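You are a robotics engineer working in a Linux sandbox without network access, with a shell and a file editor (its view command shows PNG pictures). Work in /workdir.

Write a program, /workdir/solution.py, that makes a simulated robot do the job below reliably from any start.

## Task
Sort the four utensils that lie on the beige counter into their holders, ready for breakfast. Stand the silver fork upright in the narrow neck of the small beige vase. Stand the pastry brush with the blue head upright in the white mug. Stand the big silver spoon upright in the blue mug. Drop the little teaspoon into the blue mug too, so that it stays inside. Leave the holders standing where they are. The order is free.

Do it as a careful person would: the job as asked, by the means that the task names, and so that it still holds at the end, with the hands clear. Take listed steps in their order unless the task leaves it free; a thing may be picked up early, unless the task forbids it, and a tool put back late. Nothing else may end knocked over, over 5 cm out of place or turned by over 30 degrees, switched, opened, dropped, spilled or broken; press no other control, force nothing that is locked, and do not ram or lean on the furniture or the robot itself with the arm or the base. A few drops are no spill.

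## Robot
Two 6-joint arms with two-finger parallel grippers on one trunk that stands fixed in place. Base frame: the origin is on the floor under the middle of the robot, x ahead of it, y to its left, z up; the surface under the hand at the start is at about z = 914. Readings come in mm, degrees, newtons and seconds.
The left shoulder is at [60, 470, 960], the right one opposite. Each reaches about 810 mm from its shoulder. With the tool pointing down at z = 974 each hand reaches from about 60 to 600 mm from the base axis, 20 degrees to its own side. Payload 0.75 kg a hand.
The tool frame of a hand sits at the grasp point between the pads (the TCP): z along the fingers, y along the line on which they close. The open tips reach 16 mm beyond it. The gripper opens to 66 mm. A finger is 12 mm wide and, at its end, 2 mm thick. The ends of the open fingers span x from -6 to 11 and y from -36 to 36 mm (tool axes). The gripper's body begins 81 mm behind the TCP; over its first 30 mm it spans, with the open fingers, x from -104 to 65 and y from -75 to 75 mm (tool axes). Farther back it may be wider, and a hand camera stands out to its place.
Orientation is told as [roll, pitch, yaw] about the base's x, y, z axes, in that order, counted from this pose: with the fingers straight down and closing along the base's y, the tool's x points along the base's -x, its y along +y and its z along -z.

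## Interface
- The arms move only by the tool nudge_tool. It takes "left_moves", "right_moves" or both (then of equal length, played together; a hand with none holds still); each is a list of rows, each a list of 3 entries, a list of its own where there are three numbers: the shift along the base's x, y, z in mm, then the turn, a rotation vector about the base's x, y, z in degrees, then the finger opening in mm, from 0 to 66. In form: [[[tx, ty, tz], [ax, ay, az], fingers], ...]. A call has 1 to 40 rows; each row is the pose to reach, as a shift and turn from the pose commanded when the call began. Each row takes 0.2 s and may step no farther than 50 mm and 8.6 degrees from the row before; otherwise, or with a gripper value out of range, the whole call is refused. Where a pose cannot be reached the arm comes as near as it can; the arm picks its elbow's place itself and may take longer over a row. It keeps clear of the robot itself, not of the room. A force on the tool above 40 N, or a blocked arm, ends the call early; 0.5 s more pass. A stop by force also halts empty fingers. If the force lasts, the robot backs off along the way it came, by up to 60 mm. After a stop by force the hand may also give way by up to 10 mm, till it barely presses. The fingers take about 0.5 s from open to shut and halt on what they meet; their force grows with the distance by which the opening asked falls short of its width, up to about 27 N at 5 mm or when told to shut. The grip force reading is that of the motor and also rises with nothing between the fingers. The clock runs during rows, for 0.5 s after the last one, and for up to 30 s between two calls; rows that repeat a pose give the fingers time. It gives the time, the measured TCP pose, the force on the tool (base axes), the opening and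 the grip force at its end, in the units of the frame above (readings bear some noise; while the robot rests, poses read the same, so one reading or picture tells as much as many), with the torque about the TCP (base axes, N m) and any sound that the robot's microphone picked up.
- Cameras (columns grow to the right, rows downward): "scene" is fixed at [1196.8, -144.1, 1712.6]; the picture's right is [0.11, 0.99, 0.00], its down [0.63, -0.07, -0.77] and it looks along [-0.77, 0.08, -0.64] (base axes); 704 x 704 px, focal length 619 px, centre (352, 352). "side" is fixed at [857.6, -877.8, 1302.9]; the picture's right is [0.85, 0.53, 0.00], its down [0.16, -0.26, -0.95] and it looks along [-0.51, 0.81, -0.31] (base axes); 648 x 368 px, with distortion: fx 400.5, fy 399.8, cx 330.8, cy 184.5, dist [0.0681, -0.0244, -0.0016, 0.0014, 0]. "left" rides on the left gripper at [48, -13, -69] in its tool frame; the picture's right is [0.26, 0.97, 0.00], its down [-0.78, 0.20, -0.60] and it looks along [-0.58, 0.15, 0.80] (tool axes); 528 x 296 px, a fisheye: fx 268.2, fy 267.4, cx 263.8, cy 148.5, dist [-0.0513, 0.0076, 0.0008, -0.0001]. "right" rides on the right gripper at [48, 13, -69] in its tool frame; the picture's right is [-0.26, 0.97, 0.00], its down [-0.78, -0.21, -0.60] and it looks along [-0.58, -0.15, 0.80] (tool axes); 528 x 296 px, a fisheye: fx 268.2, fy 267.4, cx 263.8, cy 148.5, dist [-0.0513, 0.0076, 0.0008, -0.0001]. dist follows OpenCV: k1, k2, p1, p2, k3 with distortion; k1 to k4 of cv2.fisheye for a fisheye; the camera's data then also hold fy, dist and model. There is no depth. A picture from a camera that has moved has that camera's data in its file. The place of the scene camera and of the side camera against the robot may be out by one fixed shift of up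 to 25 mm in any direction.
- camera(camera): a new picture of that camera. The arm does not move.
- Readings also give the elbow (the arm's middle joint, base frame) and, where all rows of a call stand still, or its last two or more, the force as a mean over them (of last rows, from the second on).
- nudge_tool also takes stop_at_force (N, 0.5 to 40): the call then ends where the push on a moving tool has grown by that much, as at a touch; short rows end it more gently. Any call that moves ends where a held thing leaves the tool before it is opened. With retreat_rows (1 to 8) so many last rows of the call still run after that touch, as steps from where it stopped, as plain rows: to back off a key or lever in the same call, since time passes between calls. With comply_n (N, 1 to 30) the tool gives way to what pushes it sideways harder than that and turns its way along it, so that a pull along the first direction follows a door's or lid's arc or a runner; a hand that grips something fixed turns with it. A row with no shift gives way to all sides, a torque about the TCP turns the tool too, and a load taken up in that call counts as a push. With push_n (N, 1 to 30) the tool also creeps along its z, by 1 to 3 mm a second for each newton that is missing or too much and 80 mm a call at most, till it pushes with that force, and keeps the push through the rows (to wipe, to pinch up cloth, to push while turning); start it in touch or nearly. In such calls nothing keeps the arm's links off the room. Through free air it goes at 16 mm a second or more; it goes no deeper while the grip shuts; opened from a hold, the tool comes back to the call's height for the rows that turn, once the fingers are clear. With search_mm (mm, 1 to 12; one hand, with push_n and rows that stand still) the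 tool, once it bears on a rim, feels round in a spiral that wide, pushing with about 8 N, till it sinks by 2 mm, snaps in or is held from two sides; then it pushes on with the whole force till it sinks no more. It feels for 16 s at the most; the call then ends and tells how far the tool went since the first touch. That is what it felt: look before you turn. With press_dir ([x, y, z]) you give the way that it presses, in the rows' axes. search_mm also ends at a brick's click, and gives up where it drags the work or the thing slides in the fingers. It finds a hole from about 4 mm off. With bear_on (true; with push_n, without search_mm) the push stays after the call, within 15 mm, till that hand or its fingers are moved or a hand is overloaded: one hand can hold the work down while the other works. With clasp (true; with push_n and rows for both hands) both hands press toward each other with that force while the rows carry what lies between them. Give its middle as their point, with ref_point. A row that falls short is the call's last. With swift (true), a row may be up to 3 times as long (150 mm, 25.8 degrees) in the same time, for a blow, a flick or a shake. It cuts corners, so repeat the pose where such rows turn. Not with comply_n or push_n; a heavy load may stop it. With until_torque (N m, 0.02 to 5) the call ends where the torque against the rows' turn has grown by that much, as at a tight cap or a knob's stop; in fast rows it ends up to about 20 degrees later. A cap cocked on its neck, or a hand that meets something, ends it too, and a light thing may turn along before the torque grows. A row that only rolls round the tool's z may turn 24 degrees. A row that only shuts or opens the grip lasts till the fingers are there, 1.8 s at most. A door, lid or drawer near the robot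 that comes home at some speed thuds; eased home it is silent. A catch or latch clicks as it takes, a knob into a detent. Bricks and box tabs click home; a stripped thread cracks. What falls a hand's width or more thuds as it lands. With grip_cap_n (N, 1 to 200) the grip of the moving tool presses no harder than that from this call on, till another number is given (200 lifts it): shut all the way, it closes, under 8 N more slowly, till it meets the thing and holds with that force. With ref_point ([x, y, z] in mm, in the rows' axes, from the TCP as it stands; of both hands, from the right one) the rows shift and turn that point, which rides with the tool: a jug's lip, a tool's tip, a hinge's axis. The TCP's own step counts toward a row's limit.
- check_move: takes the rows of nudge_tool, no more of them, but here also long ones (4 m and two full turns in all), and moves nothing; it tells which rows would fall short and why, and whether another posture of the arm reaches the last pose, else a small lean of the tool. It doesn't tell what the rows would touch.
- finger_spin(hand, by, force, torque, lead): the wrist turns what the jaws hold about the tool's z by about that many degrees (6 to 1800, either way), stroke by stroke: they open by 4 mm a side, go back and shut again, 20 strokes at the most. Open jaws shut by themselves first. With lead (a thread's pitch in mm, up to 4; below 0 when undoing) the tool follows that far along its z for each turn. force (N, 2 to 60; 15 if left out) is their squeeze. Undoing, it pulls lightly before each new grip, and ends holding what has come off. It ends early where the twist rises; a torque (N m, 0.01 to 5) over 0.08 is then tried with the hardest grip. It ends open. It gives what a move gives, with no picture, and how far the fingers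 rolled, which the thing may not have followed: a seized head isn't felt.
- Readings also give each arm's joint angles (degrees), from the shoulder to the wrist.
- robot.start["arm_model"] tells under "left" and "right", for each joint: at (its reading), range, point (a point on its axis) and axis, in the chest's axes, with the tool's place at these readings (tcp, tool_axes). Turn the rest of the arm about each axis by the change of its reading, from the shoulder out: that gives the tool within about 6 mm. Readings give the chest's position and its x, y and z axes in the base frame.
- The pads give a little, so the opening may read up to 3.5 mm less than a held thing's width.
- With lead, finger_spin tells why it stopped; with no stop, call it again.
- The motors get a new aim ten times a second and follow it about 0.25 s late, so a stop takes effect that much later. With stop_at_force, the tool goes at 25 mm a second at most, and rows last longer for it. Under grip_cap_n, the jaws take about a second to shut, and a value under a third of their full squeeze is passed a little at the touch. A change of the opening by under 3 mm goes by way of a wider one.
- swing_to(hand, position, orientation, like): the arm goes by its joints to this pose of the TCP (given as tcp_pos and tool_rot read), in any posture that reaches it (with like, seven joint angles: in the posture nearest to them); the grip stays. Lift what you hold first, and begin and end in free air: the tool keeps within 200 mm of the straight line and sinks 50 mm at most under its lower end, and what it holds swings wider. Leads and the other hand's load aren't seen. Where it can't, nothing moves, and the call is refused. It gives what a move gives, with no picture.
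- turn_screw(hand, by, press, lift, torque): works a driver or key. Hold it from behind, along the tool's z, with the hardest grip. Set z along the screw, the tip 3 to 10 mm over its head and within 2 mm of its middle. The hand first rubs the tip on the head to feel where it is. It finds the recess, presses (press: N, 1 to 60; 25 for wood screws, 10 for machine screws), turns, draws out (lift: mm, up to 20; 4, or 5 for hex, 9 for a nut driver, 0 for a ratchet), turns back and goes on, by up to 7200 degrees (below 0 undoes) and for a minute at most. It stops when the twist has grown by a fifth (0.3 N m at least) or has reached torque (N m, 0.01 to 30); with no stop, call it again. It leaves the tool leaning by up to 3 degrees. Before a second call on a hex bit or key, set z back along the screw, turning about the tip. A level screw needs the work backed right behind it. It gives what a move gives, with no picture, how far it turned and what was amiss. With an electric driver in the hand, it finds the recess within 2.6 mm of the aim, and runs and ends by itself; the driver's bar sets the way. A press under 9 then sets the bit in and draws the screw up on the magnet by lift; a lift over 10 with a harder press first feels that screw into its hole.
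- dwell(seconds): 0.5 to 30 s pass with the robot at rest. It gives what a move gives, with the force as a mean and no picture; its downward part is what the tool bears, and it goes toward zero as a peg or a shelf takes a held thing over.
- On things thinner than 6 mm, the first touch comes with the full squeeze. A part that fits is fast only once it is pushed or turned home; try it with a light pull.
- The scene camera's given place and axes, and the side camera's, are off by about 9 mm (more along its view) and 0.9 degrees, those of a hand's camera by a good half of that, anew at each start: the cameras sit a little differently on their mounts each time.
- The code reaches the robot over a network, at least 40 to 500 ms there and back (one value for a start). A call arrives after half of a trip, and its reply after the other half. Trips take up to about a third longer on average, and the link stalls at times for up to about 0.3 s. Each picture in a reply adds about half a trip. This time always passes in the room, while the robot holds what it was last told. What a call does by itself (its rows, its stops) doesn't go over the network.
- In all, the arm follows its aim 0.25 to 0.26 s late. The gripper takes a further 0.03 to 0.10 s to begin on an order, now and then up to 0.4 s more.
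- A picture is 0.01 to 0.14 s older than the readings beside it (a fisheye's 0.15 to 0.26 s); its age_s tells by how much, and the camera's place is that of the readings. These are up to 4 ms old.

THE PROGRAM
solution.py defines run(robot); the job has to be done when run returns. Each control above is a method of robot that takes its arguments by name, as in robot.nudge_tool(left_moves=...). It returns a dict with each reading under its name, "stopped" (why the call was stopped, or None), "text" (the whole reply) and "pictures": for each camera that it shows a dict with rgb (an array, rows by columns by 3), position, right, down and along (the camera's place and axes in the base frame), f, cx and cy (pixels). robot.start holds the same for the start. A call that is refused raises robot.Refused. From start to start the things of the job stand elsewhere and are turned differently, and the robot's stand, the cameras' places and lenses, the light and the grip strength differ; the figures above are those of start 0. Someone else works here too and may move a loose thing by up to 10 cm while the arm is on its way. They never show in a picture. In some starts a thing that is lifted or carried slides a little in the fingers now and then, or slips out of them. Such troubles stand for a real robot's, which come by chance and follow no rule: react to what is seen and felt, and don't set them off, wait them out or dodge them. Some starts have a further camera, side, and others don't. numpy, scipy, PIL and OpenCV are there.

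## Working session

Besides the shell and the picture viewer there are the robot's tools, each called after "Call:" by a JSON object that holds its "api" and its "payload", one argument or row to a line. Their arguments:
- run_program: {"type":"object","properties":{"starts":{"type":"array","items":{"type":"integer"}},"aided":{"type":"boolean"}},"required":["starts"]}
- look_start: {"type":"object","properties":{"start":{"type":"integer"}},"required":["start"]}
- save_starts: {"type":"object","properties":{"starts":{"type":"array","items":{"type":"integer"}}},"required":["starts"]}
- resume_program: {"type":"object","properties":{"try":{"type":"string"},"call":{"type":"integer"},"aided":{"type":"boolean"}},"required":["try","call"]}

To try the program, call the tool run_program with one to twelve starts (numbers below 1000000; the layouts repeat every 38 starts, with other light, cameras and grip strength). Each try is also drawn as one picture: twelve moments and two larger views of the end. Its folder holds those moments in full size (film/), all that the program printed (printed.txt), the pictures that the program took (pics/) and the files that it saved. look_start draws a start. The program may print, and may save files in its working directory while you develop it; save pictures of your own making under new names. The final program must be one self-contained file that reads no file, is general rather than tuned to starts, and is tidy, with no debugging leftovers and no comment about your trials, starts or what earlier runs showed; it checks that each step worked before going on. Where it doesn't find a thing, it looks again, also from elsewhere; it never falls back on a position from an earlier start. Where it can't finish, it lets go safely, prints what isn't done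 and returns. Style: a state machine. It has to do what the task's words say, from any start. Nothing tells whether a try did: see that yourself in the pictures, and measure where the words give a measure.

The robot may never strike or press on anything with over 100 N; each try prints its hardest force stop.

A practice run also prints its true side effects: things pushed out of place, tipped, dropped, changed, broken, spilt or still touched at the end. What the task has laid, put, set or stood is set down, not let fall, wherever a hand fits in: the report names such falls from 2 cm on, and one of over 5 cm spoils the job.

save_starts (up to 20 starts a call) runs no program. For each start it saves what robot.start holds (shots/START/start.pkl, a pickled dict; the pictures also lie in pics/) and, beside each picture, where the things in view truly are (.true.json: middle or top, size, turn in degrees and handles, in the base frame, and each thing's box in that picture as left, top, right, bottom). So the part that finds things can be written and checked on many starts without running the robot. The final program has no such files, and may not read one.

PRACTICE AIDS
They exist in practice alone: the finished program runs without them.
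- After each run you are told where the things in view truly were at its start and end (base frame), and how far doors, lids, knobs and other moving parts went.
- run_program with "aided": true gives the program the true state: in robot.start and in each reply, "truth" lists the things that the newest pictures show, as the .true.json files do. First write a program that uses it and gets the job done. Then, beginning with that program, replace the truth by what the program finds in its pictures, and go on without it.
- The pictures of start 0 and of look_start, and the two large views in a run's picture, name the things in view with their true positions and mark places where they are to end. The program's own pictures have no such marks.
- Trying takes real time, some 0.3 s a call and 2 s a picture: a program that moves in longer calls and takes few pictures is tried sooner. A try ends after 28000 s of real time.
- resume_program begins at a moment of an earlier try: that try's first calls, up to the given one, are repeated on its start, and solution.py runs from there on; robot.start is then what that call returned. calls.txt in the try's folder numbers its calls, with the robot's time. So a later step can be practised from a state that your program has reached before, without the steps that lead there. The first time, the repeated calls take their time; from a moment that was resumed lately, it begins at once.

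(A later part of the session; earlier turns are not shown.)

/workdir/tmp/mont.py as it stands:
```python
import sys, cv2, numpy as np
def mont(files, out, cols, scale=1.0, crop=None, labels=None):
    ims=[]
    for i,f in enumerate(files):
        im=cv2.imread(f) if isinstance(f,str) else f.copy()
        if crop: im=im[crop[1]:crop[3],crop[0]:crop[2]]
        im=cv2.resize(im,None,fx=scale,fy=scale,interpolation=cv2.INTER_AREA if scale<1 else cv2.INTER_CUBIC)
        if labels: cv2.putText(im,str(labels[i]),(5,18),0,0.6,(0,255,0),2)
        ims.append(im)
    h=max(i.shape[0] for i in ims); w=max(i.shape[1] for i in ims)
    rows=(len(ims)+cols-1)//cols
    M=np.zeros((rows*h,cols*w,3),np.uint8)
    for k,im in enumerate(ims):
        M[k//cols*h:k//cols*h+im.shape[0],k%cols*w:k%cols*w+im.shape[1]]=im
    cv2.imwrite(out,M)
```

Call:
{"api": "run_program", "payload": {
  "starts": [0,1,3,12],
  "aided": true
}}

```text
start 0: the program ran to its end; ended at 718 s after 273 calls; force stops 0; side effects: shelf vase tipped; shelf vase was pushed out of place; picture: runs/005_start0/film.png
truly, at the start (base frame, mm): spoon middle [590.0, 141.0, 923.0], turned 173.0 degrees; mug middle [430.0, 31.0, 961.0], turned 27.0 degrees; fork middle [513.0, -432.0, 925.0], turned 77.0 degrees; small vase middle [688.0, -122.0, 959.0], turned -78.0 degrees; pastry brush middle [571.0, -205.0, 920.0], turned -179.0 degrees; mug middle [552.0, -118.0, 961.0], turned 3.0 degrees; teaspoon middle [459.0, 263.0, 921.0], turned 40.0 degrees; cutlery drawer middle [486.0, 422.0, 751.0], slid to 0.0 (shut 0.0, open 380.0)
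truly, at the end (base frame, mm): spoon middle [432.0, 46.0, 994.0], turned 57.0 degrees; mug middle [430.0, 31.0, 961.0], turned 27.0 degrees; fork middle [592.0, -237.0, 921.0], turned -149.0 degrees; small vase middle [649.0, -193.0, 942.0], turned -11.0 degrees; pastry brush middle [539.0, -153.0, 1021.0], turned -78.0 degrees; mug middle [552.0, -118.0, 961.0], turned 3.0 degrees; teaspoon middle [403.0, 19.0, 981.0], turned -106.0 degrees
truly, parts that move: cutlery drawer slides from 0 (shut) to 380 (open) mm: 0 at the start, 0 to 0 on the way, 0 at the end; dial turns from 0 (shut) to 355 (open) degrees: 0 at the start, 0 to 0 on the way, 0 at the end; utensil drawer slides from 0 (shut) to 380 (open) mm: 0 at the start, 0 to 0 on the way, 0 at the end
-114.0], 'vase': [688.0, -116.0]} unseen {'vase'} 
   [251] held q=0.52 seen=1.1 foot moved [-4.2  0.9  0.3] tcp-in-utensil [115.6  -1.8  19.5] w=3.3 | vs truth dc [-1.1  3.1 -1.2] z [1044.3 1233.2]/[1045.0, 1235.0] tilt 91 yaw 40.0 (89,-29)
   [253] reach l [ 427.5   57.2 1148.9] err [ 1.  -0.4 -0.5] 0.4 F [15.2, -9.7, -0.2] w 3.3
[253] t=680 real=1357 cpu=176 LOWER spoon left [-121.5  -10. ]
   [256] reach l [ 427.5   57.2 1130.9] err [-0.9  1.4  6. ] 0.8 F [-13.3, 7.4, -9.3] w 3.3
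   [259] found vase q=0.23 seen=0.8 at [542.4 -99.7]
   [259] holders {'timer': [825.0, 56.0], 'blue ': [411.0, 28.0], 'white': [533.0, -114.0], 'vase': [688.0, -116.0]} unseen {'vase'} 
   [259] held q=0.57 seen=1.3 foot moved [-0.2 -0.8  0.5] tcp-in-utensil [116.1   1.7  19.5] w=3.3 | vs truth dc [-2.6  3.9 -2.4] z [1021.8 1209.8]/[1022.0, 1213.0] tilt 93 yaw 95.0 (86,111)
   [261] reach l [ 430.    55.4 1104.3] err [-0.3 -0.2 -0.1] 0.4 F [0.0, 1.1, 3.3] w 3.3
   [262] reach l [ 430.    55.4 1066.3] err [-2.   0.3 -0.1] 0.3 F [3.2, -1.7, 5.5] w 3.3
   [265] found vase q=0.24 seen=0.8 at [543.9 -99.7]
   [265] holders {'timer': [825.0, 56.0], 'blue ': [411.0, 27.0], 'white': [533.0, -114.0], 'vase': [688.0, -116.0]} unseen {'vase'} 
   [265] held q=0.24 seen=1.6 foot moved [-39.5   1.2 -32.9] tcp-in-utensil [141.3   2.3  28.6] w=3.3 | vs truth dc [  1.   10.7 -30.2] z [ 923.9 1106.6]/[951.0, 1141.0] tilt 93 yaw 48.0 (71,-120)
   [266] reach l [ 430.5   54.6 1041.3] err [0.3 0.2 1.5] 0.0 F [2.7, -0.9, 5.4] w 3.3
[266] t=698 real=1404 cpu=178 RELEASE spoon left [-121.5  -10. ]
   [267] grip l 46 -> 46.0
   [268] reach l [ 456.5   96.7 1052.3] err [-1.2 -2.8 -3. ] 0.6 F [-21.8, 9.6, -1.6] w 46.0
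[268] t=703 real=1412 cpu=178 VERIFY spoon left [-121.5  -10. ]
   [271] found vase q=0.20 seen=1.4 at [ 542.3 -101.2]
   [271] holders {'timer': [825.0, 56.0], 'blue ': [412.0, 28.0], 'white': [533.0, -114.0], 'vase': [688.0, -116.0]} unseen {'vase'} 
   [271] standing spoon q=0.29 seen=3.2 lean 41 az 55 | vs truth dc [-7.6 -1.2 -1.8] z [ 924.  1057.7]/[920.0, 1068.0] tilt 46 yaw 57.0 (41,55)
[271] t=703 real=1420 cpu=180 CHOOSE spoon left [-121.5  -10. ]
[271] t=703 real=1420 cpu=180 FINISH spoon left [-121.5  -10. ]
   [272] glide l vias 1 to [  0. -19.  91.   0. 108.   0.] err [ 1.8  0.7 -1.8]
   [273] glide r vias 0 to [  0. -19.  91.   0. 108.   0.] err [ 1.2 -0.1 -2.6]
Not done: the teaspoon is not in the blue mug.
Not done: the spoon is not in the blue mug.
END real=1439 cpu=181

start 1: the program ran to its end; ended at 694 s after 246 calls; force stops 0; side effects: none; picture: runs/005_start1/film.png
truly, at the start (base frame, mm): spoon middle [450.0, 253.0, 923.0], turned 0.0 degrees; mug middle [435.0, 164.0, 961.0], turned 11.0 degrees; fork middle [441.0, -253.0, 925.0], turned -153.0 degrees; small vase middle [613.0, 125.0, 959.0], turned -29.0 degrees; pastry brush middle [574.0, -80.0, 920.0], turned 170.0 degrees; mug middle [328.0, -65.0, 961.0], turned -73.0 degrees; teaspoon middle [496.0, 446.0, 921.0], turned -27.0 degrees
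truly, at the end (base frame, mm): spoon middle [430.0, 178.0, 1000.0], turned 65.0 degrees; mug middle [435.0, 164.0, 961.0], turned 11.0 degrees; fork middle [606.0, 139.0, 1010.0], turned 117.0 degrees; small vase middle [613.0, 125.0, 959.0], turned -29.0 degrees; pastry brush middle [574.0, -80.0, 920.0], turned 170.0 degrees; mug middle [328.0, -65.0, 961.0], turned -73.0 degrees; teaspoon middle [438.0, 178.0, 986.0], turned -35.0 degrees; towel drawer middle [486.0, -543.0, 751.0], slid to 0.0 (shut 0.0, open 380.0)
truly, parts that move: dial turns from 0 (shut) to 355 (open) degrees: 0 at the start, 0 to 0 on the way, 0 at the end; towel drawer slides from 0 (shut) to 380 (open) mm: 0 at the start, 0 to 0 on the way, 0 at the end
oon left [-121.1  -10. ]
   [219] glide r vias 1 to [ 29.  45.  50. 111.  77.  78.] err [ 1.3  0.3 -3. ]
[219] t=650 real=1255 cpu=182 AIM spoon left [-121.1  -10. ]
   [222] holders {'timer': [729.0, 182.0], 'blue ': [417.0, 158.0], 'white': [323.0, -49.0], 'vase': [613.0, 124.0]} unseen  
   [222] held q=0.68 seen=1.9 foot moved [ 0.1  0.3 -1.8] tcp-in-utensil [111.4  -0.2  16.4] w=3.5 | vs truth dc [ 1.1 -2.1  1. ] z [1082.7 1271.3]/[1081.0, 1271.0] tilt 92 yaw 36.0 (88,33)
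   [226] reach l [ 433.   184.2 1144.8] err [ 0.1 -0.3 -2.7] 0.7 F [1.1, -0.3, -7.1] w 3.5
[226] t=658 real=1276 cpu=183 LOWER spoon left [-121.1  -10. ]
   [229] reach l [ 433.   184.2 1126.8] err [-1.  -0.1  1.2] 0.4 F [10.8, -1.4, 2.1] w 3.5
   [232] holders {'timer': [729.0, 181.0], 'blue ': [417.0, 158.0], 'white': [323.0, -49.0], 'vase': [612.0, 124.0]} unseen  
   [232] held q=0.65 seen=1.8 foot moved [-0.7  0.1 -0.4] tcp-in-utensil [110.4  -0.4  17.7] w=3.5 | vs truth dc [ 0.8 -3.1  2.3] z [1018.  1206.7]/[1015.0, 1205.0] tilt 92 yaw 80.0 (89,86)
   [234] reach l [ 433.5  185.  1098.7] err [-0.1 -0.1 -0.5] 0.2 F [-4.2, 0.8, 1.7] w 3.5
   [235] reach l [ 433.5  185.  1060.7] err [-1.4  0.4  1. ] 0.4 F [4.3, -1.7, 5.6] w 3.5
   [238] holders {'timer': [729.0, 181.0], 'blue ': [418.0, 158.0], 'white': [323.0, -49.0], 'vase': [613.0, 124.0]} unseen  
   [238] held q=0.59 seen=1.5 foot moved [ 1.2 -0.3  0.5] tcp-in-utensil [111.6  -0.5  18.2] w=3.5 | vs truth dc [ 0.6 -3.6  1. ] z [ 950.9 1139.2]/[949.0, 1139.0] tilt 93 yaw 69.0 (88,57)
   [239] reach l [ 434.   185.9 1036.9] err [0.4 0.9 0.1] 0.4 F [4.6, -1.4, 4.7] w 3.5
[239] t=673 real=1320 cpu=186 RELEASE spoon left [-121.1  -10. ]
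   [240] grip l 46 -> 46.6
   [241] reach l [ 459.9  228.9 1045.5] err [-0.6 -1.8 -0.7] 0.4 F [-20.6, 2.3, -1.9] w 46.6
[241] t=677 real=1328 cpu=186 VERIFY spoon left [-121.1  -10. ]
   [244] holders {'timer': [729.0, 182.0], 'blue ': [417.0, 158.0], 'white': [323.0, -49.0], 'vase': [614.0, 123.0]} unseen  
   [244] standing spoon q=0.48 seen=3.3 lean 36 az 66 | vs truth dc [-2.7 -0.   1.3] z [ 921.7 1081.6]/[909.0, 1091.0] tilt 115 yaw 65.0 (61,60)
[244] t=677 real=1335 cpu=188 CHOOSE spoon left [-121.1  -10. ]
[244] t=677 real=1335 cpu=188 FINISH spoon left [-121.1  -10. ]
   [245] glide l vias 1 to [  0. -19.  91.   0. 108.   0.] err [-1.1  2.9  1.8]
   [246] glide r vias 1 to [  0. -19.  91.   0. 108.   0.] err [ 0.9 -0.1 -2.1]
Not done: the brush is not in the white mug.
END real=1356 cpu=189

start 3: the program ran to its end; ended at 396 s after 196 calls; force stops 0; side effects: none; picture: runs/005_start3/film.png
truly, at the start (base frame, mm): spoon middle [583.0, 214.0, 923.0], turned 101.0 degrees; mug middle [407.0, 141.0, 961.0], turned 122.0 degrees; fork middle [430.0, -285.0, 925.0], turned -179.0 degrees; small vase middle [580.0, 58.0, 959.0], turned -95.0 degrees; pastry brush middle [513.0, -177.0, 920.0], turned -156.0 degrees; mug middle [438.0, -20.0, 961.0], turned -18.0 degrees; teaspoon middle [337.0, 328.0, 921.0], turned -28.0 degrees
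truly, at the end (base frame, mm): spoon middle [437.0, 145.0, 994.0], turned 44.0 degrees; mug middle [407.0, 141.0, 961.0], turned 123.0 degrees; fork middle [588.0, 58.0, 1010.0], turned 42.0 degrees; small vase middle [575.0, 48.0, 959.0], turned -110.0 degrees; pastry brush middle [407.0, 13.0, 1022.0], turned 111.0 degrees; mug middle [435.0, -27.0, 961.0], turned -26.0 degrees; teaspoon middle [426.0, 145.0, 995.0], turned 57.0 degrees
truly, parts that move: dial turns from 0 (shut) to 355 (open) degrees: 0 at the start, 0 to 0 on the way, 0 at the end; utensil drawer slides from 0 (shut) to 380 (open) mm: 0 at the start, 0 to 0 on the way, 0 at the end; towel drawer slides from 0 (shut) to 380 (open) mm: 0 at the start, 0 to 0 on the way, 0 at the end
88. -86.] err [-1.7  7.   3.6]
[171] t=356 real=769 cpu=91 WATCH spoon left [ 16.4 -10. ]
   [172] glide r vias 0 to [ 53.  10.  56.   6.  83. -37.] err [-0.1 -4.4  0.2]
[172] t=361 real=777 cpu=91 AIM spoon left [ 16.4 -10. ]
   [175] holders {'timer': [730.0, 183.0], 'blue ': [418.0, 129.0], 'white': [424.0, -15.0], 'vase': [578.0, 52.0]} unseen  
   [175] held q=0.66 seen=1.6 foot moved [-0.4 -2.  -1.8] tcp-in-utensil [111.8   2.4  15.9] w=3.3 | vs truth dc [3.4 1.3 2.2] z [1084.  1272.5]/[1081.0, 1271.0] tilt 92 yaw 174.0 (88,-163)
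   [177] reach l [ 389.   122.9 1145.2] err [-0.5 -0.5  0.8] 0.2 F [0.3, -1.2, 5.2] w 3.7
[177] t=366 real=794 cpu=92 LOWER spoon left [ 16.4 -10. ]
   [178] reach l [ 389.   122.9 1127.2] err [-0.6 -0.8 -0.8] 0.4 F [-0.1, -0.6, 5.3] w 3.7
   [181] holders {'timer': [730.0, 184.0], 'blue ': [419.0, 129.0], 'white': [421.0, -14.0], 'vase': [578.0, 52.0]} unseen  
   [181] held q=0.60 seen=1.6 foot moved [ 1.1 -1.4 -0. ] tcp-in-utensil [112.9   1.8  15.8] w=3.7 | vs truth dc [2.5 1.1 1.2] z [1014.  1202.5]/[1012.0, 1202.0] tilt 92 yaw -178.0 (88,171)
   [182] reach l [ 389.6  122.1 1101.3] err [-0.3 -0.1  0.7] 0.4 F [-0.6, -2.1, 4.1] w 3.7
   [183] reach l [ 389.6  122.1 1063.3] err [-0.6  0.1  0.6] 0.1 F [-1.0, -1.8, 5.9] w 3.7
   [186] holders {'timer': [730.0, 183.0], 'blue ': [418.0, 129.0], 'white': [421.0, -14.0], 'vase': [578.0, 52.0]} unseen  
   [186] held q=0.47 seen=1.3 foot moved [ 46.5   1.1 -13.6] tcp-in-utensil [152.6   4.6   4.2] w=3.7 | vs truth dc [-13.1  -5.7 -37.8] z [ 911.5 1100.8]/[950.0, 1139.0] tilt 93 yaw -163.0 (86,-4)
   [189] reach l [ 397.8  128.3 1078.3] err [ 0.5 -0.3 -3.4] 0.4 F [2.2, -7.9, 1.3] w 3.7
[189] t=379 real=830 cpu=94 RELEASE spoon left [ 16.4 -10. ]
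   [190] grip l 46 -> 45.5
   [191] reach l [ 350.6  113.9 1080.7] err [ 1.4 -0.1 -4.9] 1.1 F [3.8, -9.6, -1.7] w 45.5
[191] t=383 real=836 cpu=94 VERIFY spoon left [ 16.4 -10. ]
   [194] holders {'timer': [730.0, 183.0], 'blue ': [418.0, 128.0], 'white': [424.0, -15.0], 'vase': [578.0, 52.0]} unseen  
   [194] standing spoon q=0.40 seen=3.1 lean 38 az 46 | vs truth dc [-1.1  1.3  1.6] z [ 924.  1064.7]/[918.0, 1069.0] tilt 46 yaw 44.0 (44,45)
[194] t=383 real=842 cpu=96 CHOOSE spoon left [ 16.4 -10. ]
[194] t=383 real=842 cpu=96 FINISH spoon left [ 16.4 -10. ]
   [195] glide l vias 1 to [  0. -19.  91.   0. 108.   0.] err [ 0.2  2.  -1.1]
   [196] glide r vias 0 to [  0. -19.  91.   0. 108.   0.] err [ 1.   0.7 -1.1]
END real=855 cpu=96

start 12: the program ran to its end; ended at 399 s after 202 calls; force stops 1, the hardest at 40 N; side effects: mug tipped; mug was pushed out of place; dessert spoon was dropped, not set down; picture: runs/005_start12/film.png
truly, at the start (base frame, mm): spoon middle [501.0, 164.0, 923.0], turned 0.0 degrees; mug middle [363.0, 74.0, 961.0], turned -170.0 degrees; fork middle [488.0, -375.0, 925.0], turned -85.0 degrees; small vase middle [520.0, 15.0, 959.0], turned 109.0 degrees; pastry brush middle [393.0, -201.0, 920.0], turned 25.0 degrees; mug middle [394.0, -45.0, 961.0], turned -163.0 degrees; teaspoon middle [482.0, 300.0, 921.0], turned -144.0 degrees
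truly, at the end (base frame, mm): spoon middle [145.0, -92.0, 55.0], turned 46.0 degrees; mug middle [373.0, 75.0, 945.0], turned 136.0 degrees; fork middle [522.0, 24.0, 1010.0], turned 66.0 degrees; small vase middle [516.0, 10.0, 959.0], turned 110.0 degrees; pastry brush middle [424.0, -72.0, 1022.0], turned -69.0 degrees; mug middle [394.0, -45.0, 961.0], turned -163.0 degrees; teaspoon middle [371.0, 28.0, 923.0], turned -122.0 degrees
truly, parts that move: dial turns from 0 (shut) to 355 (open) degrees: 0 at the start, 0 to 0 on the way, 0 at the end; utensil drawer slides from 0 (shut) to 380 (open) mm: 0 at the start, 0 to 0 on the way, 0 at the end
, 110.0], 'blue ': [384.0, 82.0], 'white': [414.0, -31.0], 'vase': [519.0, 18.0]} unseen {'vase'} 
   [178] held q=0.67 seen=1.8 foot moved [ 0.1  0.5 -1.6] tcp-in-utensil [113.9  -0.6  14.9] w=2.8 | vs truth dc [ 2.9  4.7 -0.6] z [1078.2 1266.8]/[1078.0, 1268.0] tilt 92 yaw -134.0 (88,-116)
   [179] reach l [ 359.2   67.3 1147.3] err [-1.  -0.2  0.7] 0.5 F [-2.6, 9.5, -0.4] w 2.8
[179] t=360 real=758 cpu=85 LOWER spoon left [ 29.9 -10. ]
   [180] reach l [ 359.2   67.3 1129.3] err [-0.8 -0.5  1.3] 0.3 F [0.3, -5.1, 5.1] w 2.8
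   [183] found vase q=0.22 seen=0.9 at [430.2 -20.1]
   [183] holders {'timer': [708.0, 110.0], 'blue ': [385.0, 82.0], 'white': [414.0, -32.0], 'vase': [519.0, 18.0]} unseen {'vase'} 
   [183] held q=0.61 seen=1.8 foot moved [0.  0.1 0.9] tcp-in-utensil [113.9  -2.9  15.4] w=2.8 | vs truth dc [ 2.6  5.7 -0.6] z [1017.4 1205.7]/[1017.0, 1207.0] tilt 93 yaw -156.0 (88,-146)
   [186] reach l [ 360.3   64.3 1102.2] err [-0.2 -0.3 -3.3] 0.2 F [-1.5, 5.2, 1.5] w 2.8
   [188] reach l [ 360.3   64.3 1064.2] err [-0.4 -0.1 -0.6] 0.2 F [0.1, -4.5, 4.3] w 2.8
   [191] found vase q=0.23 seen=1.5 at [519.   18.5]
   [191] holders {'timer': [708.0, 110.0], 'blue ': [385.0, 82.0], 'white': [414.0, -32.0], 'vase': [519.0, 18.0]} unseen {'vase'} 
   [191] held q=0.44 seen=1.3 foot moved [ 1.8  1.1 -3.8] tcp-in-utensil [115.4  -2.6  14.4] w=2.8 | vs truth dc [ 0.5  4.9 -3.1] z [ 948.6 1137.3]/[950.0, 1141.0] tilt 93 yaw -129.0 (88,-84)
   [194] reach l [ 361.6   65.1 1040.7] err [-1.8 -1.4 12.8] 2.4 F [-0.9, -13.8, 31.1] w 2.9
[194] t=378 real=805 cpu=88 RELEASE spoon left [ 29.9 -10. ]
   [195] grip l 46 -> 46.5
   [197] reach l [ 316.3   39.1 1050.6] err [ -0.1  -3.2 -19.6] 2.4 F [1.6, -4.8, -7.0] w 46.1
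[197] t=384 real=815 cpu=89 VERIFY spoon left [ 29.9 -10. ]
   [200] found blue mug q=0.07 seen=2.5 at [390.9  39.5]
   [200] found vase q=0.23 seen=1.5 at [518.5  18.3]
   [200] holders {'timer': [708.0, 110.0], 'blue ': [385.0, 82.0], 'white': [414.0, -33.0], 'vase': [519.0, 18.0]} unseen {'blue mug', 'vase'} 
   [200] standing spoon q=0.35 seen=3.2 lean 25 az 71 | vs truth dc [252.8 201.8 955.1] z [ 922.  1098.1]/[40.0, 70.0] tilt 17 yaw 46.0 (68,52)
[200] t=384 real=823 cpu=91 CHOOSE spoon left [ 29.9 -10. ]
[200] t=384 real=823 cpu=91 FINISH spoon left [ 29.9 -10. ]
   [201] glide l vias 1 to [  0. -19.  91.   0. 108.   0.] err [ 0.6  0.2 -2.8]
   [202] glide r vias 0 to [  0. -19.  91.   0. 108.   0.] err [ 0.2 -1.2  0.5]
END real=844 cpu=92
```

View /workdir/runs/005_start3/film.png

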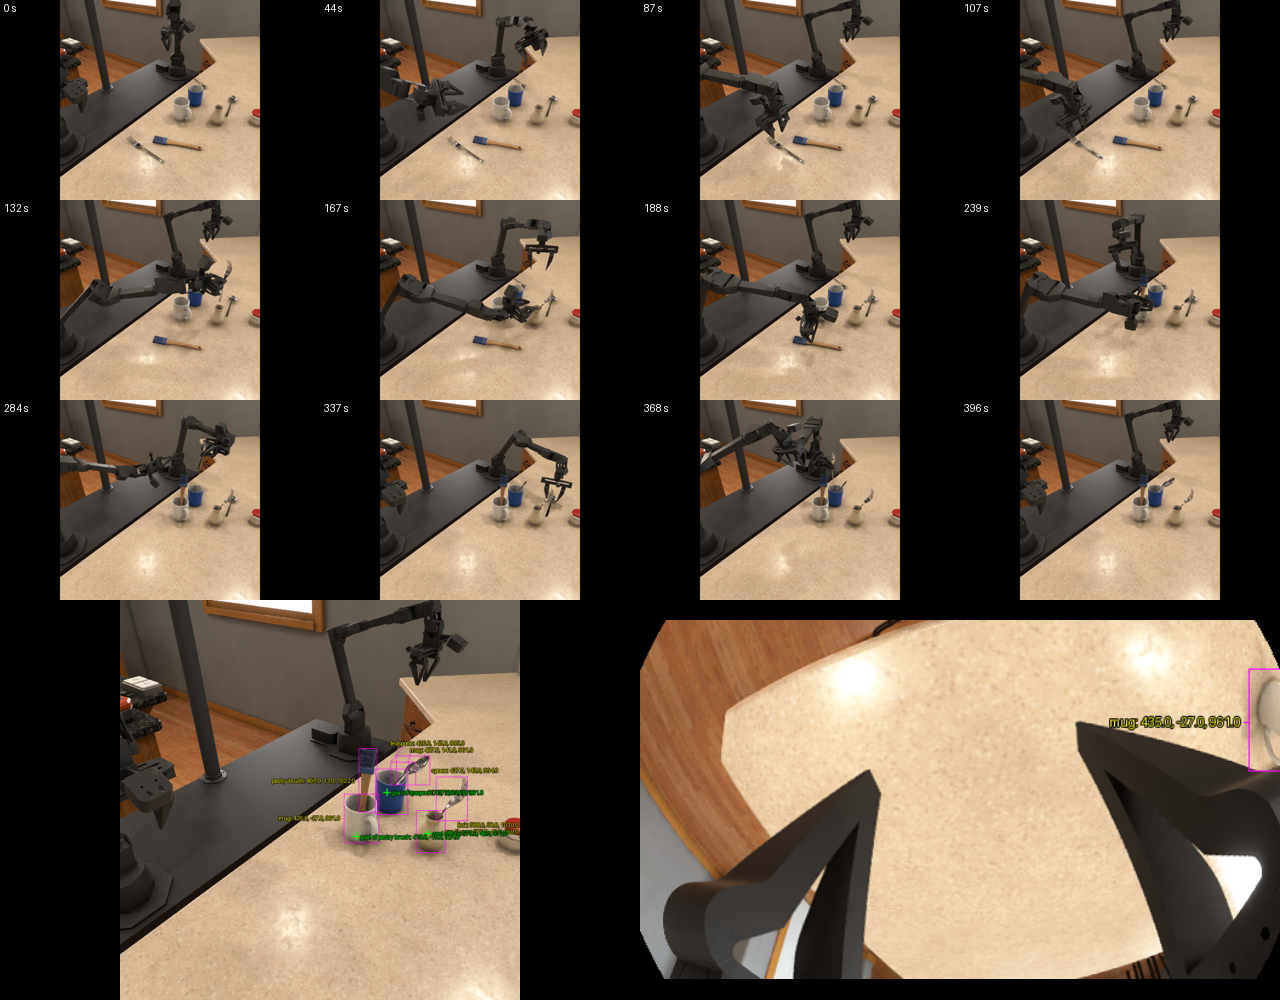

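```bash
cd /workdir && ls runs/005_start3 runs/005_start3/film; cut -c1-210 runs/005_start3/printed.txt | sed 's/holders.*unseen/H unseen/' | head -150
```

```text
runs/005_start3:
calls.txt
film
film.png
log.pkl
pics
printed.txt
solution.py

runs/005_start3/film:
00_0s.png
01_44s.png
02_87s.png
03_107s.png
04_132s.png
05_167s.png
06_188s.png
07_239s.png
08_284s.png
09_337s.png
10_368s.png
11_396s.png
[0] t=0 real=0 cpu=1 SURVEY None None None
   [2] glide r vias 0 to [  46.   30.   38.  -59.   96. -147.] err [-2.5 -1.5 -0.2]
   [2] glide l vias 0 to [  1.   9.  56. -41.  87. -94.] err [ 4.7  3.9 -7.2]
   [6] glide r vias 0 to [25. 28. 37. 45. 66. 78.] err [  5.4   4.  -18.9]
   [6] glide l vias 0 to [  -9.  -14.  107.  -60.   59. -117.] err [-0.2  4.9 -4.5]
   [11] glide r vias 0 to [ 38.  11.  62.  10.  47. 131.] err [  4.6   2.1 -15.5]
   [11] glide l vias 0 to [-46.  30.  38.  59.  96. 147.] err [-1.3  3.8  5. ]
   [15] glide r vias 0 to [-1.  9. 56. 41. 87. 94.] err [  5.3  -0.3 -10. ]
   [15] glide l vias 0 to [-25.  28.  37. -45.  66. -78.] err [  5.7  -1.  -17.8]
   [18] glide r vias 0 to [  9. -14. 107.  60.  59. 117.] err [ 1.8 -2.5 -6.6]
   [18] glide l vias 0 to [ -38.   11.   62.  -10.   47. -131.] err [  4.9   0.4 -14. ]
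   [21] glide l vias 0 to [  0. -19.  91.   0. 108.   0.] err [0.5 1.9 2. ]
   [21] glide r vias 0 to [  0. -19.  91.   0. 108.   0.] err [-0.6  1.4 -6.3]
   calib ties 12 [ 25.8  19.1 -29.8  -0.8   0.7   1.2   1.2  -0.1   0.2  -2.    0.5   3.3   0.8   0.9  -2.6   0.1   0.3   0.   -0.1  -0.1   0.3   1.6  -2.7  -2.4   4.4  -4.8  -2.4  -0.3  -0.    0. ]
   [22] found timer q=0.55 seen=6.1 at [729.  183.9]
   [22] found blue mug q=0.68 seen=6.4 at [418.  128.3]
   [22] found white mug q=0.60 seen=5.8 at [422.5 -11.8]
   [22] found vase q=0.48 seen=6.2 at [581.2  62.5]
   [22] found fork q=0.63 seen=4.7 at [ 435.6 -282.4 -178.5] up 1 | vs truth dc [5.6 2.6 0.2] z [915.5 935. ]/[914.0, 936.0] tilt 0 yaw -179.0 (0,-179)
   [22] found brush q=0.83 seen=5.7 at [ 518.  -173.1 -155.5] up 1 | vs truth dc [ 5.   3.9 -1.2] z [918.  919.5]/[914.0, 925.0] tilt 0 yaw -156.0 (0,-156)
   [22] found teaspoon q=0.71 seen=2.9 at [336.3 329.8 -28. ] up 1 | vs truth dc [-0.7  1.8  0.2] z [915.1 927.2]/[914.0, 928.0] tilt 0 yaw -28.0 (0,-28)
   [22] found spoon q=0.62 seen=5.1 at [582.4 218.5 102.3] up 1 | vs truth dc [-0.5  4.5  0.7] z [915.5 931.8]/[914.0, 932.0] tilt 0 yaw 101.0 (0,102)
[22] t=50 real=167 cpu=41 CHOOSE None None None
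   plan fork Pick(cost=np.float64(0.37174517122756584), hand='right', option=array([108.,   0.,   0.,   0.]))
[22] t=50 real=167 cpu=41 APPROACH fork right [108.   0.   0.   0.]
   [24] glide r vias 0 to [  27.    8.   90.    0.   83. -154.] err [-5.5 -3.   2.4]
   calib ties 13 
   [26] H unseen  
   [26] found fork q=0.66 seen=1.9 at [ 437.1 -281.9 -178.7] up 1 | vs truth dc [7.1 3.1 0.2] z [915.5 935. ]/[914.0, 936.0] tilt 0 yaw -179.0 (0,-179)
[26] t=87 real=214 cpu=45 GRASP fork right [108.   0.   0.   0.]
   [27] reach r [ 423.3 -283.9  975. ] err [1.9 1.8 2.7] 0.5 F [2.2, 1.5, 6.6] w 46.2
   [28] reach r [ 426.6 -282.2  958. ] err [-0.2  0.9  0.3] 0.6 F [2.4, 1.5, 7.1] w 46.2
   [32] reach r [ 415.5 -287.9 1010. ] err [ 0.6 -0.7  2.3] 0.7 F [1.6, 0.0, -7.8] w 46.2
[32] t=100 real=235 cpu=45 APPROACH fork right [108.   0.   0.   0.]
   [33] glide r vias 0 to [  27.    8.   89.    0.   83. -154.] err [-1.4 -0.1  2.3]
   calib ties 14 
   [35] H unseen  
   [35] found fork q=0.56 seen=1.7 at [ 364.8 -325.4 -176. ] up 1 | vs truth dc [11.8  1.6  0.2] z [915.5 935. ]/[914.0, 936.0] tilt 0 yaw -177.0 (0,-176)
[35] t=101 real=246 cpu=49 CHOOSE fork right [108.   0.   0.   0.]
   plan fork Pick(cost=np.float64(0.5142266503980225), hand='right', option=array([108.,   0.,   0.,   0.]))
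[35] t=101 real=246 cpu=49 APPROACH fork right [108.   0.   0.   0.]
   [36] glide r vias 0 to [  26.   -8.  108.    0.   79. -158.] err [-2.2  0.3 -3. ]
   calib ties 15 
   [38] H unseen  
   [38] found fork q=0.57 seen=1.6 at [ 363.  -324.1 -176.2] up 1 | vs truth dc [10.   2.9  0.2] z [915.5 935. ]/[914.0, 936.0] tilt 0 yaw -177.0 (0,-176)
[38] t=107 real=261 cpu=52 GRASP fork right [108.   0.   0.   0.]
   [39] reach r [ 349.2 -326.5  975. ] err [-1.1 -1.4  8.6] 1.5 F [1.1, 0.4, 7.0] w 46.2
   [40] reach r [ 352.5 -324.8  958. ] err [ 0.2 -0.5 -0.6] 0.1 F [1.6, 0.9, 6.9] w 46.2
   [42] H unseen  
   [43] reach r [ 349.5 -325.   944. ] err [ 0.2 -0.4  0.3] 0.1 F [2.2, 0.4, 6.8] w 46.2
   [44] reach r [ 349.5 -325.   928. ] err [0.3 0.2 2. ] 0.2 F [3.9, 0.0, 14.9] w 45.5
   [45] grip r 0 -> 5.5
   [46] reach r [ 349.5 -325.   960. ] err [ -3.8  -1.1 -16.1] 2.6 F [-0.8, 0.9, -10.0] w 5.5
   [47] reach r [ 338.4 -330.6 1010. ] err [ 1.2 -0.3  0.4] 0.1 F [-0.3, 0.1, -10.5] w 5.5
[47] t=125 real=293 cpu=53 ROUTE fork right [108.   0.   0.   0.]
[47] t=125 real=293 cpu=53 CARRY fork right [65.5  0. ]
   [48] glide r vias 0 to [ 38.  49.  28.  57.  33. -56.] err [ 0.8 -2.4 -5.6]
[48] t=132 real=306 cpu=54 WATCH fork right [65.5  0. ]
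   [49] glide l vias 0 to [-25.  16.  61. -20.  77.  44.] err [-4.7  6.4  6.3]
[49] t=136 real=314 cpu=54 AIM fork right [65.5  0. ]
   [52] H unseen {'blue mug'} 
   [52] held q=0.62 seen=2.0 foot moved [ 1.3  0.2 -2.2] tcp-in-utensil [109.    0.   16.6] w=5.7 | vs truth dc [3.  5.1 0.2] z [1039.3 1235.2]/[1038.0, 1235.0] tilt 83 yaw 65.0 (82,61)
   [56] reach r [ 580.1   59.7 1139.9] err [-0.6  2.1 -4.7] 0.5 F [-13.3, -8.1, -5.6] w 5.7
[56] t=143 real=334 cpu=55 LOWER fork right [65.5  0. ]
   [57] reach r [ 580.1   59.7 1121.9] err [0.4 1.5 0.7] 0.4 F [19.9, 15.2, 1.5] w 5.7
   [60] H unseen {'blue mug'} 
   [60] held q=0.61 seen=2.2 foot moved [ 1.5 -0.9 -0.3] tcp-in-utensil [110.5   0.   16.3] w=5.7 | vs truth dc [ 3.2  4.6 -0.8] z [1011.2 1207.2]/[1012.0, 1208.0] tilt 85 yaw 67.0 (84,64)
   [63] reach r [ 580.2   60.2 1096.4] err [ 1.1 -0.5 -4.7] 0.4 F [5.0, 4.7, -6.4] w 5.7
   [66] reach r [ 580.2   60.2 1062.4] err [-1.6 -0.5  6.5] 0.8 F [-1.8, -1.1, 2.7] w 5.7
   [69] H unseen {'blue mug'} 
   [69] held q=0.51 seen=2.1 foot moved [-1.   0.1 -0.8] tcp-in-utensil [109.4   0.1  15.9] w=5.7 | vs truth dc [2.3 4.7 0.6] z [ 958.6 1154.6]/[958.0, 1154.0] tilt 85 yaw 72.0 (85,69)
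   [70] reach r [ 580.7   61.2 1036.3] err [ 1.2 -1.1  1.2] 0.3 F [3.3, 3.0, 3.5] w 5.7
[70] t=160 real=382 cpu=58 RELEASE fork right [65.5  0. ]
   [71] grip r 46 -> 45.7
   [73] reach r [ 561.    14.7 1039.8] err [-1.1  1.1 -4.8] 0.8 F [6.2, 6.4, -6.8] w 45.7
[73] t=166 real=391 cpu=58 VERIFY fork right [65.5  0. ]
   [76] found blue mug q=0.00 seen=0.6 at [419. -16.]
   [76] H unseen {'blue mug'} MOVED {'vase'} {'blue mug': np.float64(124.0), 'white mug': np.float64(344.
   [76] standing fork q=0.41 seen=3.9 lean 24 az 36 | vs truth dc [2.7 4.4 3.4] z [ 923.4 1103.8]/[918.0, 1102.0] tilt 63 yaw 42.0 (61,40)
[76] t=166 real=399 cpu=60 CHOOSE fork right [65.5  0. ]
   plan brush Pick(cost=np.float64(0.0641), hand='right', option=array([118.,  10.,   0., 180.]))
[76] t=166 real=400 cpu=61 APPROACH brush right [118.  10.   0. 180.]
   [77] glide l vias 0 to [  0. -19.  91.   0. 108.   0.] err [2.  2.6 1.7]
   [78] glide r vias 1 to [34. 25. 64. -2. 80.  9.] err [-4.7  0.4  1.1]
   calib ties 16 
   [80] H unseen  
   [80] found brush q=0.77 seen=2.1 at [ 518.  -172.6 -155.7] up 1 | vs truth dc [ 5.   4.4 -1.2] z [918.  919.5]/[914.0, 925.0] tilt 0 yaw -156.0 (0,-156)
[80] t=180 real=422 cpu=65 GRASP brush right [118.  10.   0. 180.]
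   [81] reach r [ 499.2 -181.7  975.6] err [ 1.1 -0.2  3.2] 0.4 F [2.2, 2.0, 6.3] w 45.7
   [82] reach r [ 502.3 -179.7  958.6] err [ 0.2 -0.7  0.6] 0.2 F [4.7, 3.5, 6.7] w 45.7
   [84] H unseen {'white mug'} 
   [85] reach r [ 504.1 -178.5  944.6] err [ 0.8 -0.1  0.1] 0.2 F [3.7, 2.9, 6.9] w 45.7
   [86] reach r [ 504.1 -178.5  928.6] err [ 0.9 -1.4  2.7] 0.4 F [8.3, 5.1, 15.5] w 45.6
   [87] grip r 0 -> 21.6
   [88] reach r [ 504.1 -178.5  960.6] err [ -1.3  -3.8 -16.7] 1.6 F [-12.8, -7.5, -6.9] w 21.6
   [90] reach r [ 493.7 -185.4 1010.6] err [ 1.4 -0.7  1.4] 0.2 F [-0.3, 0.1, -9.1] w 21.6
[90] t=200 real=454 cpu=66 ROUTE brush right [118.  10.   0. 180.]
[90] t=200 real=454 cpu=66 CARRY brush right [111.5  10. ]
   [91] glide r vias 1 to [ 35.  40.  31.  66.  85. 114.] err [-1.4  1.1 -1.1]
[91] t=206 real=464 cpu=66 WATCH brush right [111.5  10. ]
   [92] glide l vias 0 to [-71.   5.  76.  26.  73. -39.] err [-2.3  8.   3.1]
[92] t=211 real=473 cpu=66 AIM brush right [111.5  10. ]
   [95] H unseen  
   [95] held q=0.76 seen=2.0 foot moved [-3.7 -0.7  0.1] tcp-in-utensil [123.5  -1.9  18.1] w=21.6 | vs truth dc [ 3.1  3.5 -3. ] z [1060.1 1262.1]/[1062.0, 1266.0] tilt 78 yaw 107.0 (78,108)
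   [97] reach r [ 414.7    3.1 1158. ] err [ 0.4 -0.4 -0.8] 0.4 F [20.1, 14.0, 4.7] w 21.6
[97] t=217 real=490 cpu=68 LOWER brush right [111.5  10. ]
   [98] reach r [ 414.7    3.1 1140. ] err [ 0.7 -0.4  0.8] 0.5 F [26.5, 16.9, 7.2] w 21.6
   [101] H unseen  
   [101] held q=0.79 seen=2.0 foot moved [ 1.7 -0.5  1. ] tcp-in-utensil [122.4  -2.3  16.4] w=21.6 | vs truth dc [ 4.1  2.8 -2.1] z [1017.9 1222.1]/[1020.0, 1225.0] tilt 80 yaw 111.0 (81,109)
   [104] reach r [ 414.2    4.8 1111.7] err [-0.5 -1.   2.6] 0.2 F [-12.0, -7.9, -6.9] w 21.6
   [106] reach r [ 414.2    4.8 1073.7] err [-0.7 -0.1  1.7] 0.5 F [2.5, 1.4, 5.0] w 21.6
   [109] H unseen  
   [109] held q=0.60 seen=1.5 foot moved [-0.1  0.1  0.3] tcp-in-utensil [122.4  -2.4  17.8] w=21.6 | vs truth dc [ 3.2  4.6 -2.1] z [ 952.4 1155.8]/[954.0, 1158.0] tilt 78 yaw 115.0 (79,114)
   [111] reach r [ 415.4    3.7 1049. ] err [ 0.   0.6 -2.6] 0.2 F [4.7, 3.3, 2.9] w 21.6
[111] t=233 real=533 cpu=71 RELEASE brush right [111.5  10. ]
   [112] grip r 46 -> 46.2
   [114] reach r [ 433.4  -41.1 1057.3] err [-0.3 -1.2 -4.2] 1.0 F [-0.3, 0.7, -7.7] w 46.2
[114] t=239 real=540 cpu=71 VERIFY brush right [111.5  10. ]
   [117] H unseen  
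   [117] standing brush q=0.66 seen=2.5 lean 11 az 106 | vs truth dc [1.1 7.1 1.6] z [ 922.1 1126.2]/[921.0, 1124.0] tilt 76 yaw 111.0 (80,106)
[117] t=239 real=548 cpu=72 CHOOSE brush right [111.5  10. ]
   plan teaspoon Pick(cost=np.float64(0.6075953499091058), hand='left', option=array([82., 10.,  0.,  0.]))
[117] t=239 real=549 cpu=74 APPROACH teaspoon left [82. 10.  0.  0.]
   [118] glide r vias 0 to [  0. -19.  91.   0. 108.   0.] err [ 2.4  1.5 -2.9]
   [119] glide l vias 0 to [-27.  -2. 102.   0.  90.   1.] err [-1.8  3.3 -1.2]
   calib ties 17 
   [121] H unseen  
   [121] found teaspoon q=0.64 seen=2.1 at [337.2 329.9 -28. ] up 1 | vs truth dc [0.2 1.9 0.2] z [915.1 927.2]/[914.0, 928.0] tilt 0 yaw -28.0 (0,-28)
[121] t=251 real=567 cpu=76 GRASP teaspoon left [82. 10.  0.  0.]
   [122] reach l [345.1 325.6 975.6] err [-2.7  1.7  9.2] 1.3 F [1.3, 0.9, 5.8] w 46.1
   [123] reach l [348.5 323.9 958.6] err [-0.4 -1.2  0.8] 0.2 F [1.3, 1.0, 6.9] w 46.1
   [125] H unseen  
   [126] reach l [348.5 323.9 944.6] err [-0.6 -0.9 -0.2] 0.4 F [1.2, -1.1, 5.4] w 46.1
   [127] reach l [348.5 323.9 928.6] err [-1.1  0.4  1.8] 0.2 F [2.2, -2.3, 14.2] w 45.8
   [128] grip l 0 -> 4.5
   [129] reach l [348.5 323.9 960.6] err [ -0.5   1.6 -13.1] 1.9 F [-2.4, 0.1, -6.7] w 4.5
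   [130] reach l [ 337.4  329.6 1010.6] err [ 2.4  0.8 -1.9] 0.6 F [1.6, -0.9, -9.1] w 4.5
[130] t=269 real=594 cpu=77 ROUTE teaspoon left [82. 10.  0.  0.]
[130] t=269 real=594 cpu=77 CARRY teaspoon left [-103.6  -10. ]
   [131] glide l vias 1 to [-16.  14.  81. -83.  87.  94.] err [-3.7  3.3  6.7]
[131] t=274 real=603 cpu=77 WATCH teaspoon left [-103.6  -10. ]
   [133] glide r vias 0 to [  76.   19.   97. -141.   58.  -60.] err [ 0.8 -2.9  3.5]
[133] t=284 real=620 cpu=77 AIM teaspoon left [-103.6  -10. ]
   [136] found vase q=0.25 seen=0.6 at [438.8 -15.2]
   [136] H unseen {'vase'} 
   [136] held q=0.63 seen=2.5 foot moved [-1.1 -0.6  2.5] tcp-in-utensil [81.4 -2.  17.6] w=4.5 | vs truth dc [1.9 0.9 1.2] z [1110.7 1249.8]/[1109.0, 1249.0] tilt 92 yaw 54.0 (87,52)
   [138] reach l [ 425.5  158.5 1141. ] err [ 0.6  0.7 -0.8] 0.4 F [-0.9, 2.4, 3.7] w 4.5
[138] t=290 real=634 cpu=79 LOWER teaspoon left [-103.6  -10. ]
   [139] reach l [ 425.5  158.5 1123. ] err [-1.6  0.3 -1. ] 0.2 F [1.7, 1.2, 5.4] w 4.5
   [142] found vase q=0.25 seen=0.6 at [438.8 -15.2]
```

```bash
cd /workdir && python -c "
import sys,glob;sys.path.insert(0,'tmp')
from mont import *
fs=[sorted(glob.glob(f'runs/005_start{i}/film/*.png'))[-1] for i in (0,1,3,12)]
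print(cv2.imread(fs[0]).shape)
mont(fs,'tmp/m.png',2,2.2,crop=(200,130,480,400))
"; cat start0/pics/000_scene.true.json 2>/dev/null | head -50; python - <<'E'
import json
print(json.dumps(json.load(open('/workdir/shots/3/pics/000_scene.true.json')))[:3500])
E
```

```text
(400, 640, 3)
{"time_s": 0.0, "things": [{"name": "spoon", "centre": [583.0, 214.0, 923.0], "size": [189.0, 39.0, 18.0], "yaw": 101.0, "tilt": 0, "foot_top_z": [914.0, 932.0], "handles": [[588.0, 188.0, 922.0]], "box": [581, 336, 621, 412]}, {"name": "mug", "centre": [407.0, 141.0, 961.0], "size": [116.0, 78.0, 95.0], "yaw": 122.0, "tilt": 0, "foot_top_z": [914.0, 1009.0], "handles": [[379.0, 186.0, 969.0]], "box": [449, 297, 506, 377]}, {"name": "fork", "centre": [430.0, -285.0, 925.0], "size": [195.0, 25.0, 22.0], "yaw": -179.0, "tilt": 0, "foot_top_z": [914.0, 936.0], "handles": [[457.0, -285.0, 921.0]], "box": [235, 476, 366, 573]}, {"name": "small vase", "centre": [580.0, 58.0, 959.0], "size": [65.0, 62.0, 91.0], "yaw": -95.0, "tilt": 0, "foot_top_z": [914.0, 1005.0], "box": [528, 368, 578, 441]}, {"name": "pastry brush", "centre": [513.0, -177.0, 920.0], "size": [206.0, 36.0, 11.0], "yaw": -156.0, "tilt": 0, "foot_top_z": [914.0, 925.0], "handles": [[548.0, -161.0, 919.0]], "box": [326, 477, 500, 529]}, {"name": "mug", "centre": [438.0, -20.0, 961.0], "size": [116.0, 78.0, 95.0], "yaw": -18.0, "tilt": 0, "foot_top_z": [914.0, 1009.0], "handles": [[489.0, -36.0, 969.0]], "box": [398, 340, 464, 426]}, {"name": "teaspoon", "centre": [337.0, 328.0, 921.0], "size": [140.0, 29.0, 14.0], "yaw": -28.0, "tilt": 0, "foot_top_z": [914.0, 928.0], "handles": [[320.0, 337.0, 921.0]], "box": [472, 277, 518, 311]}]}
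```

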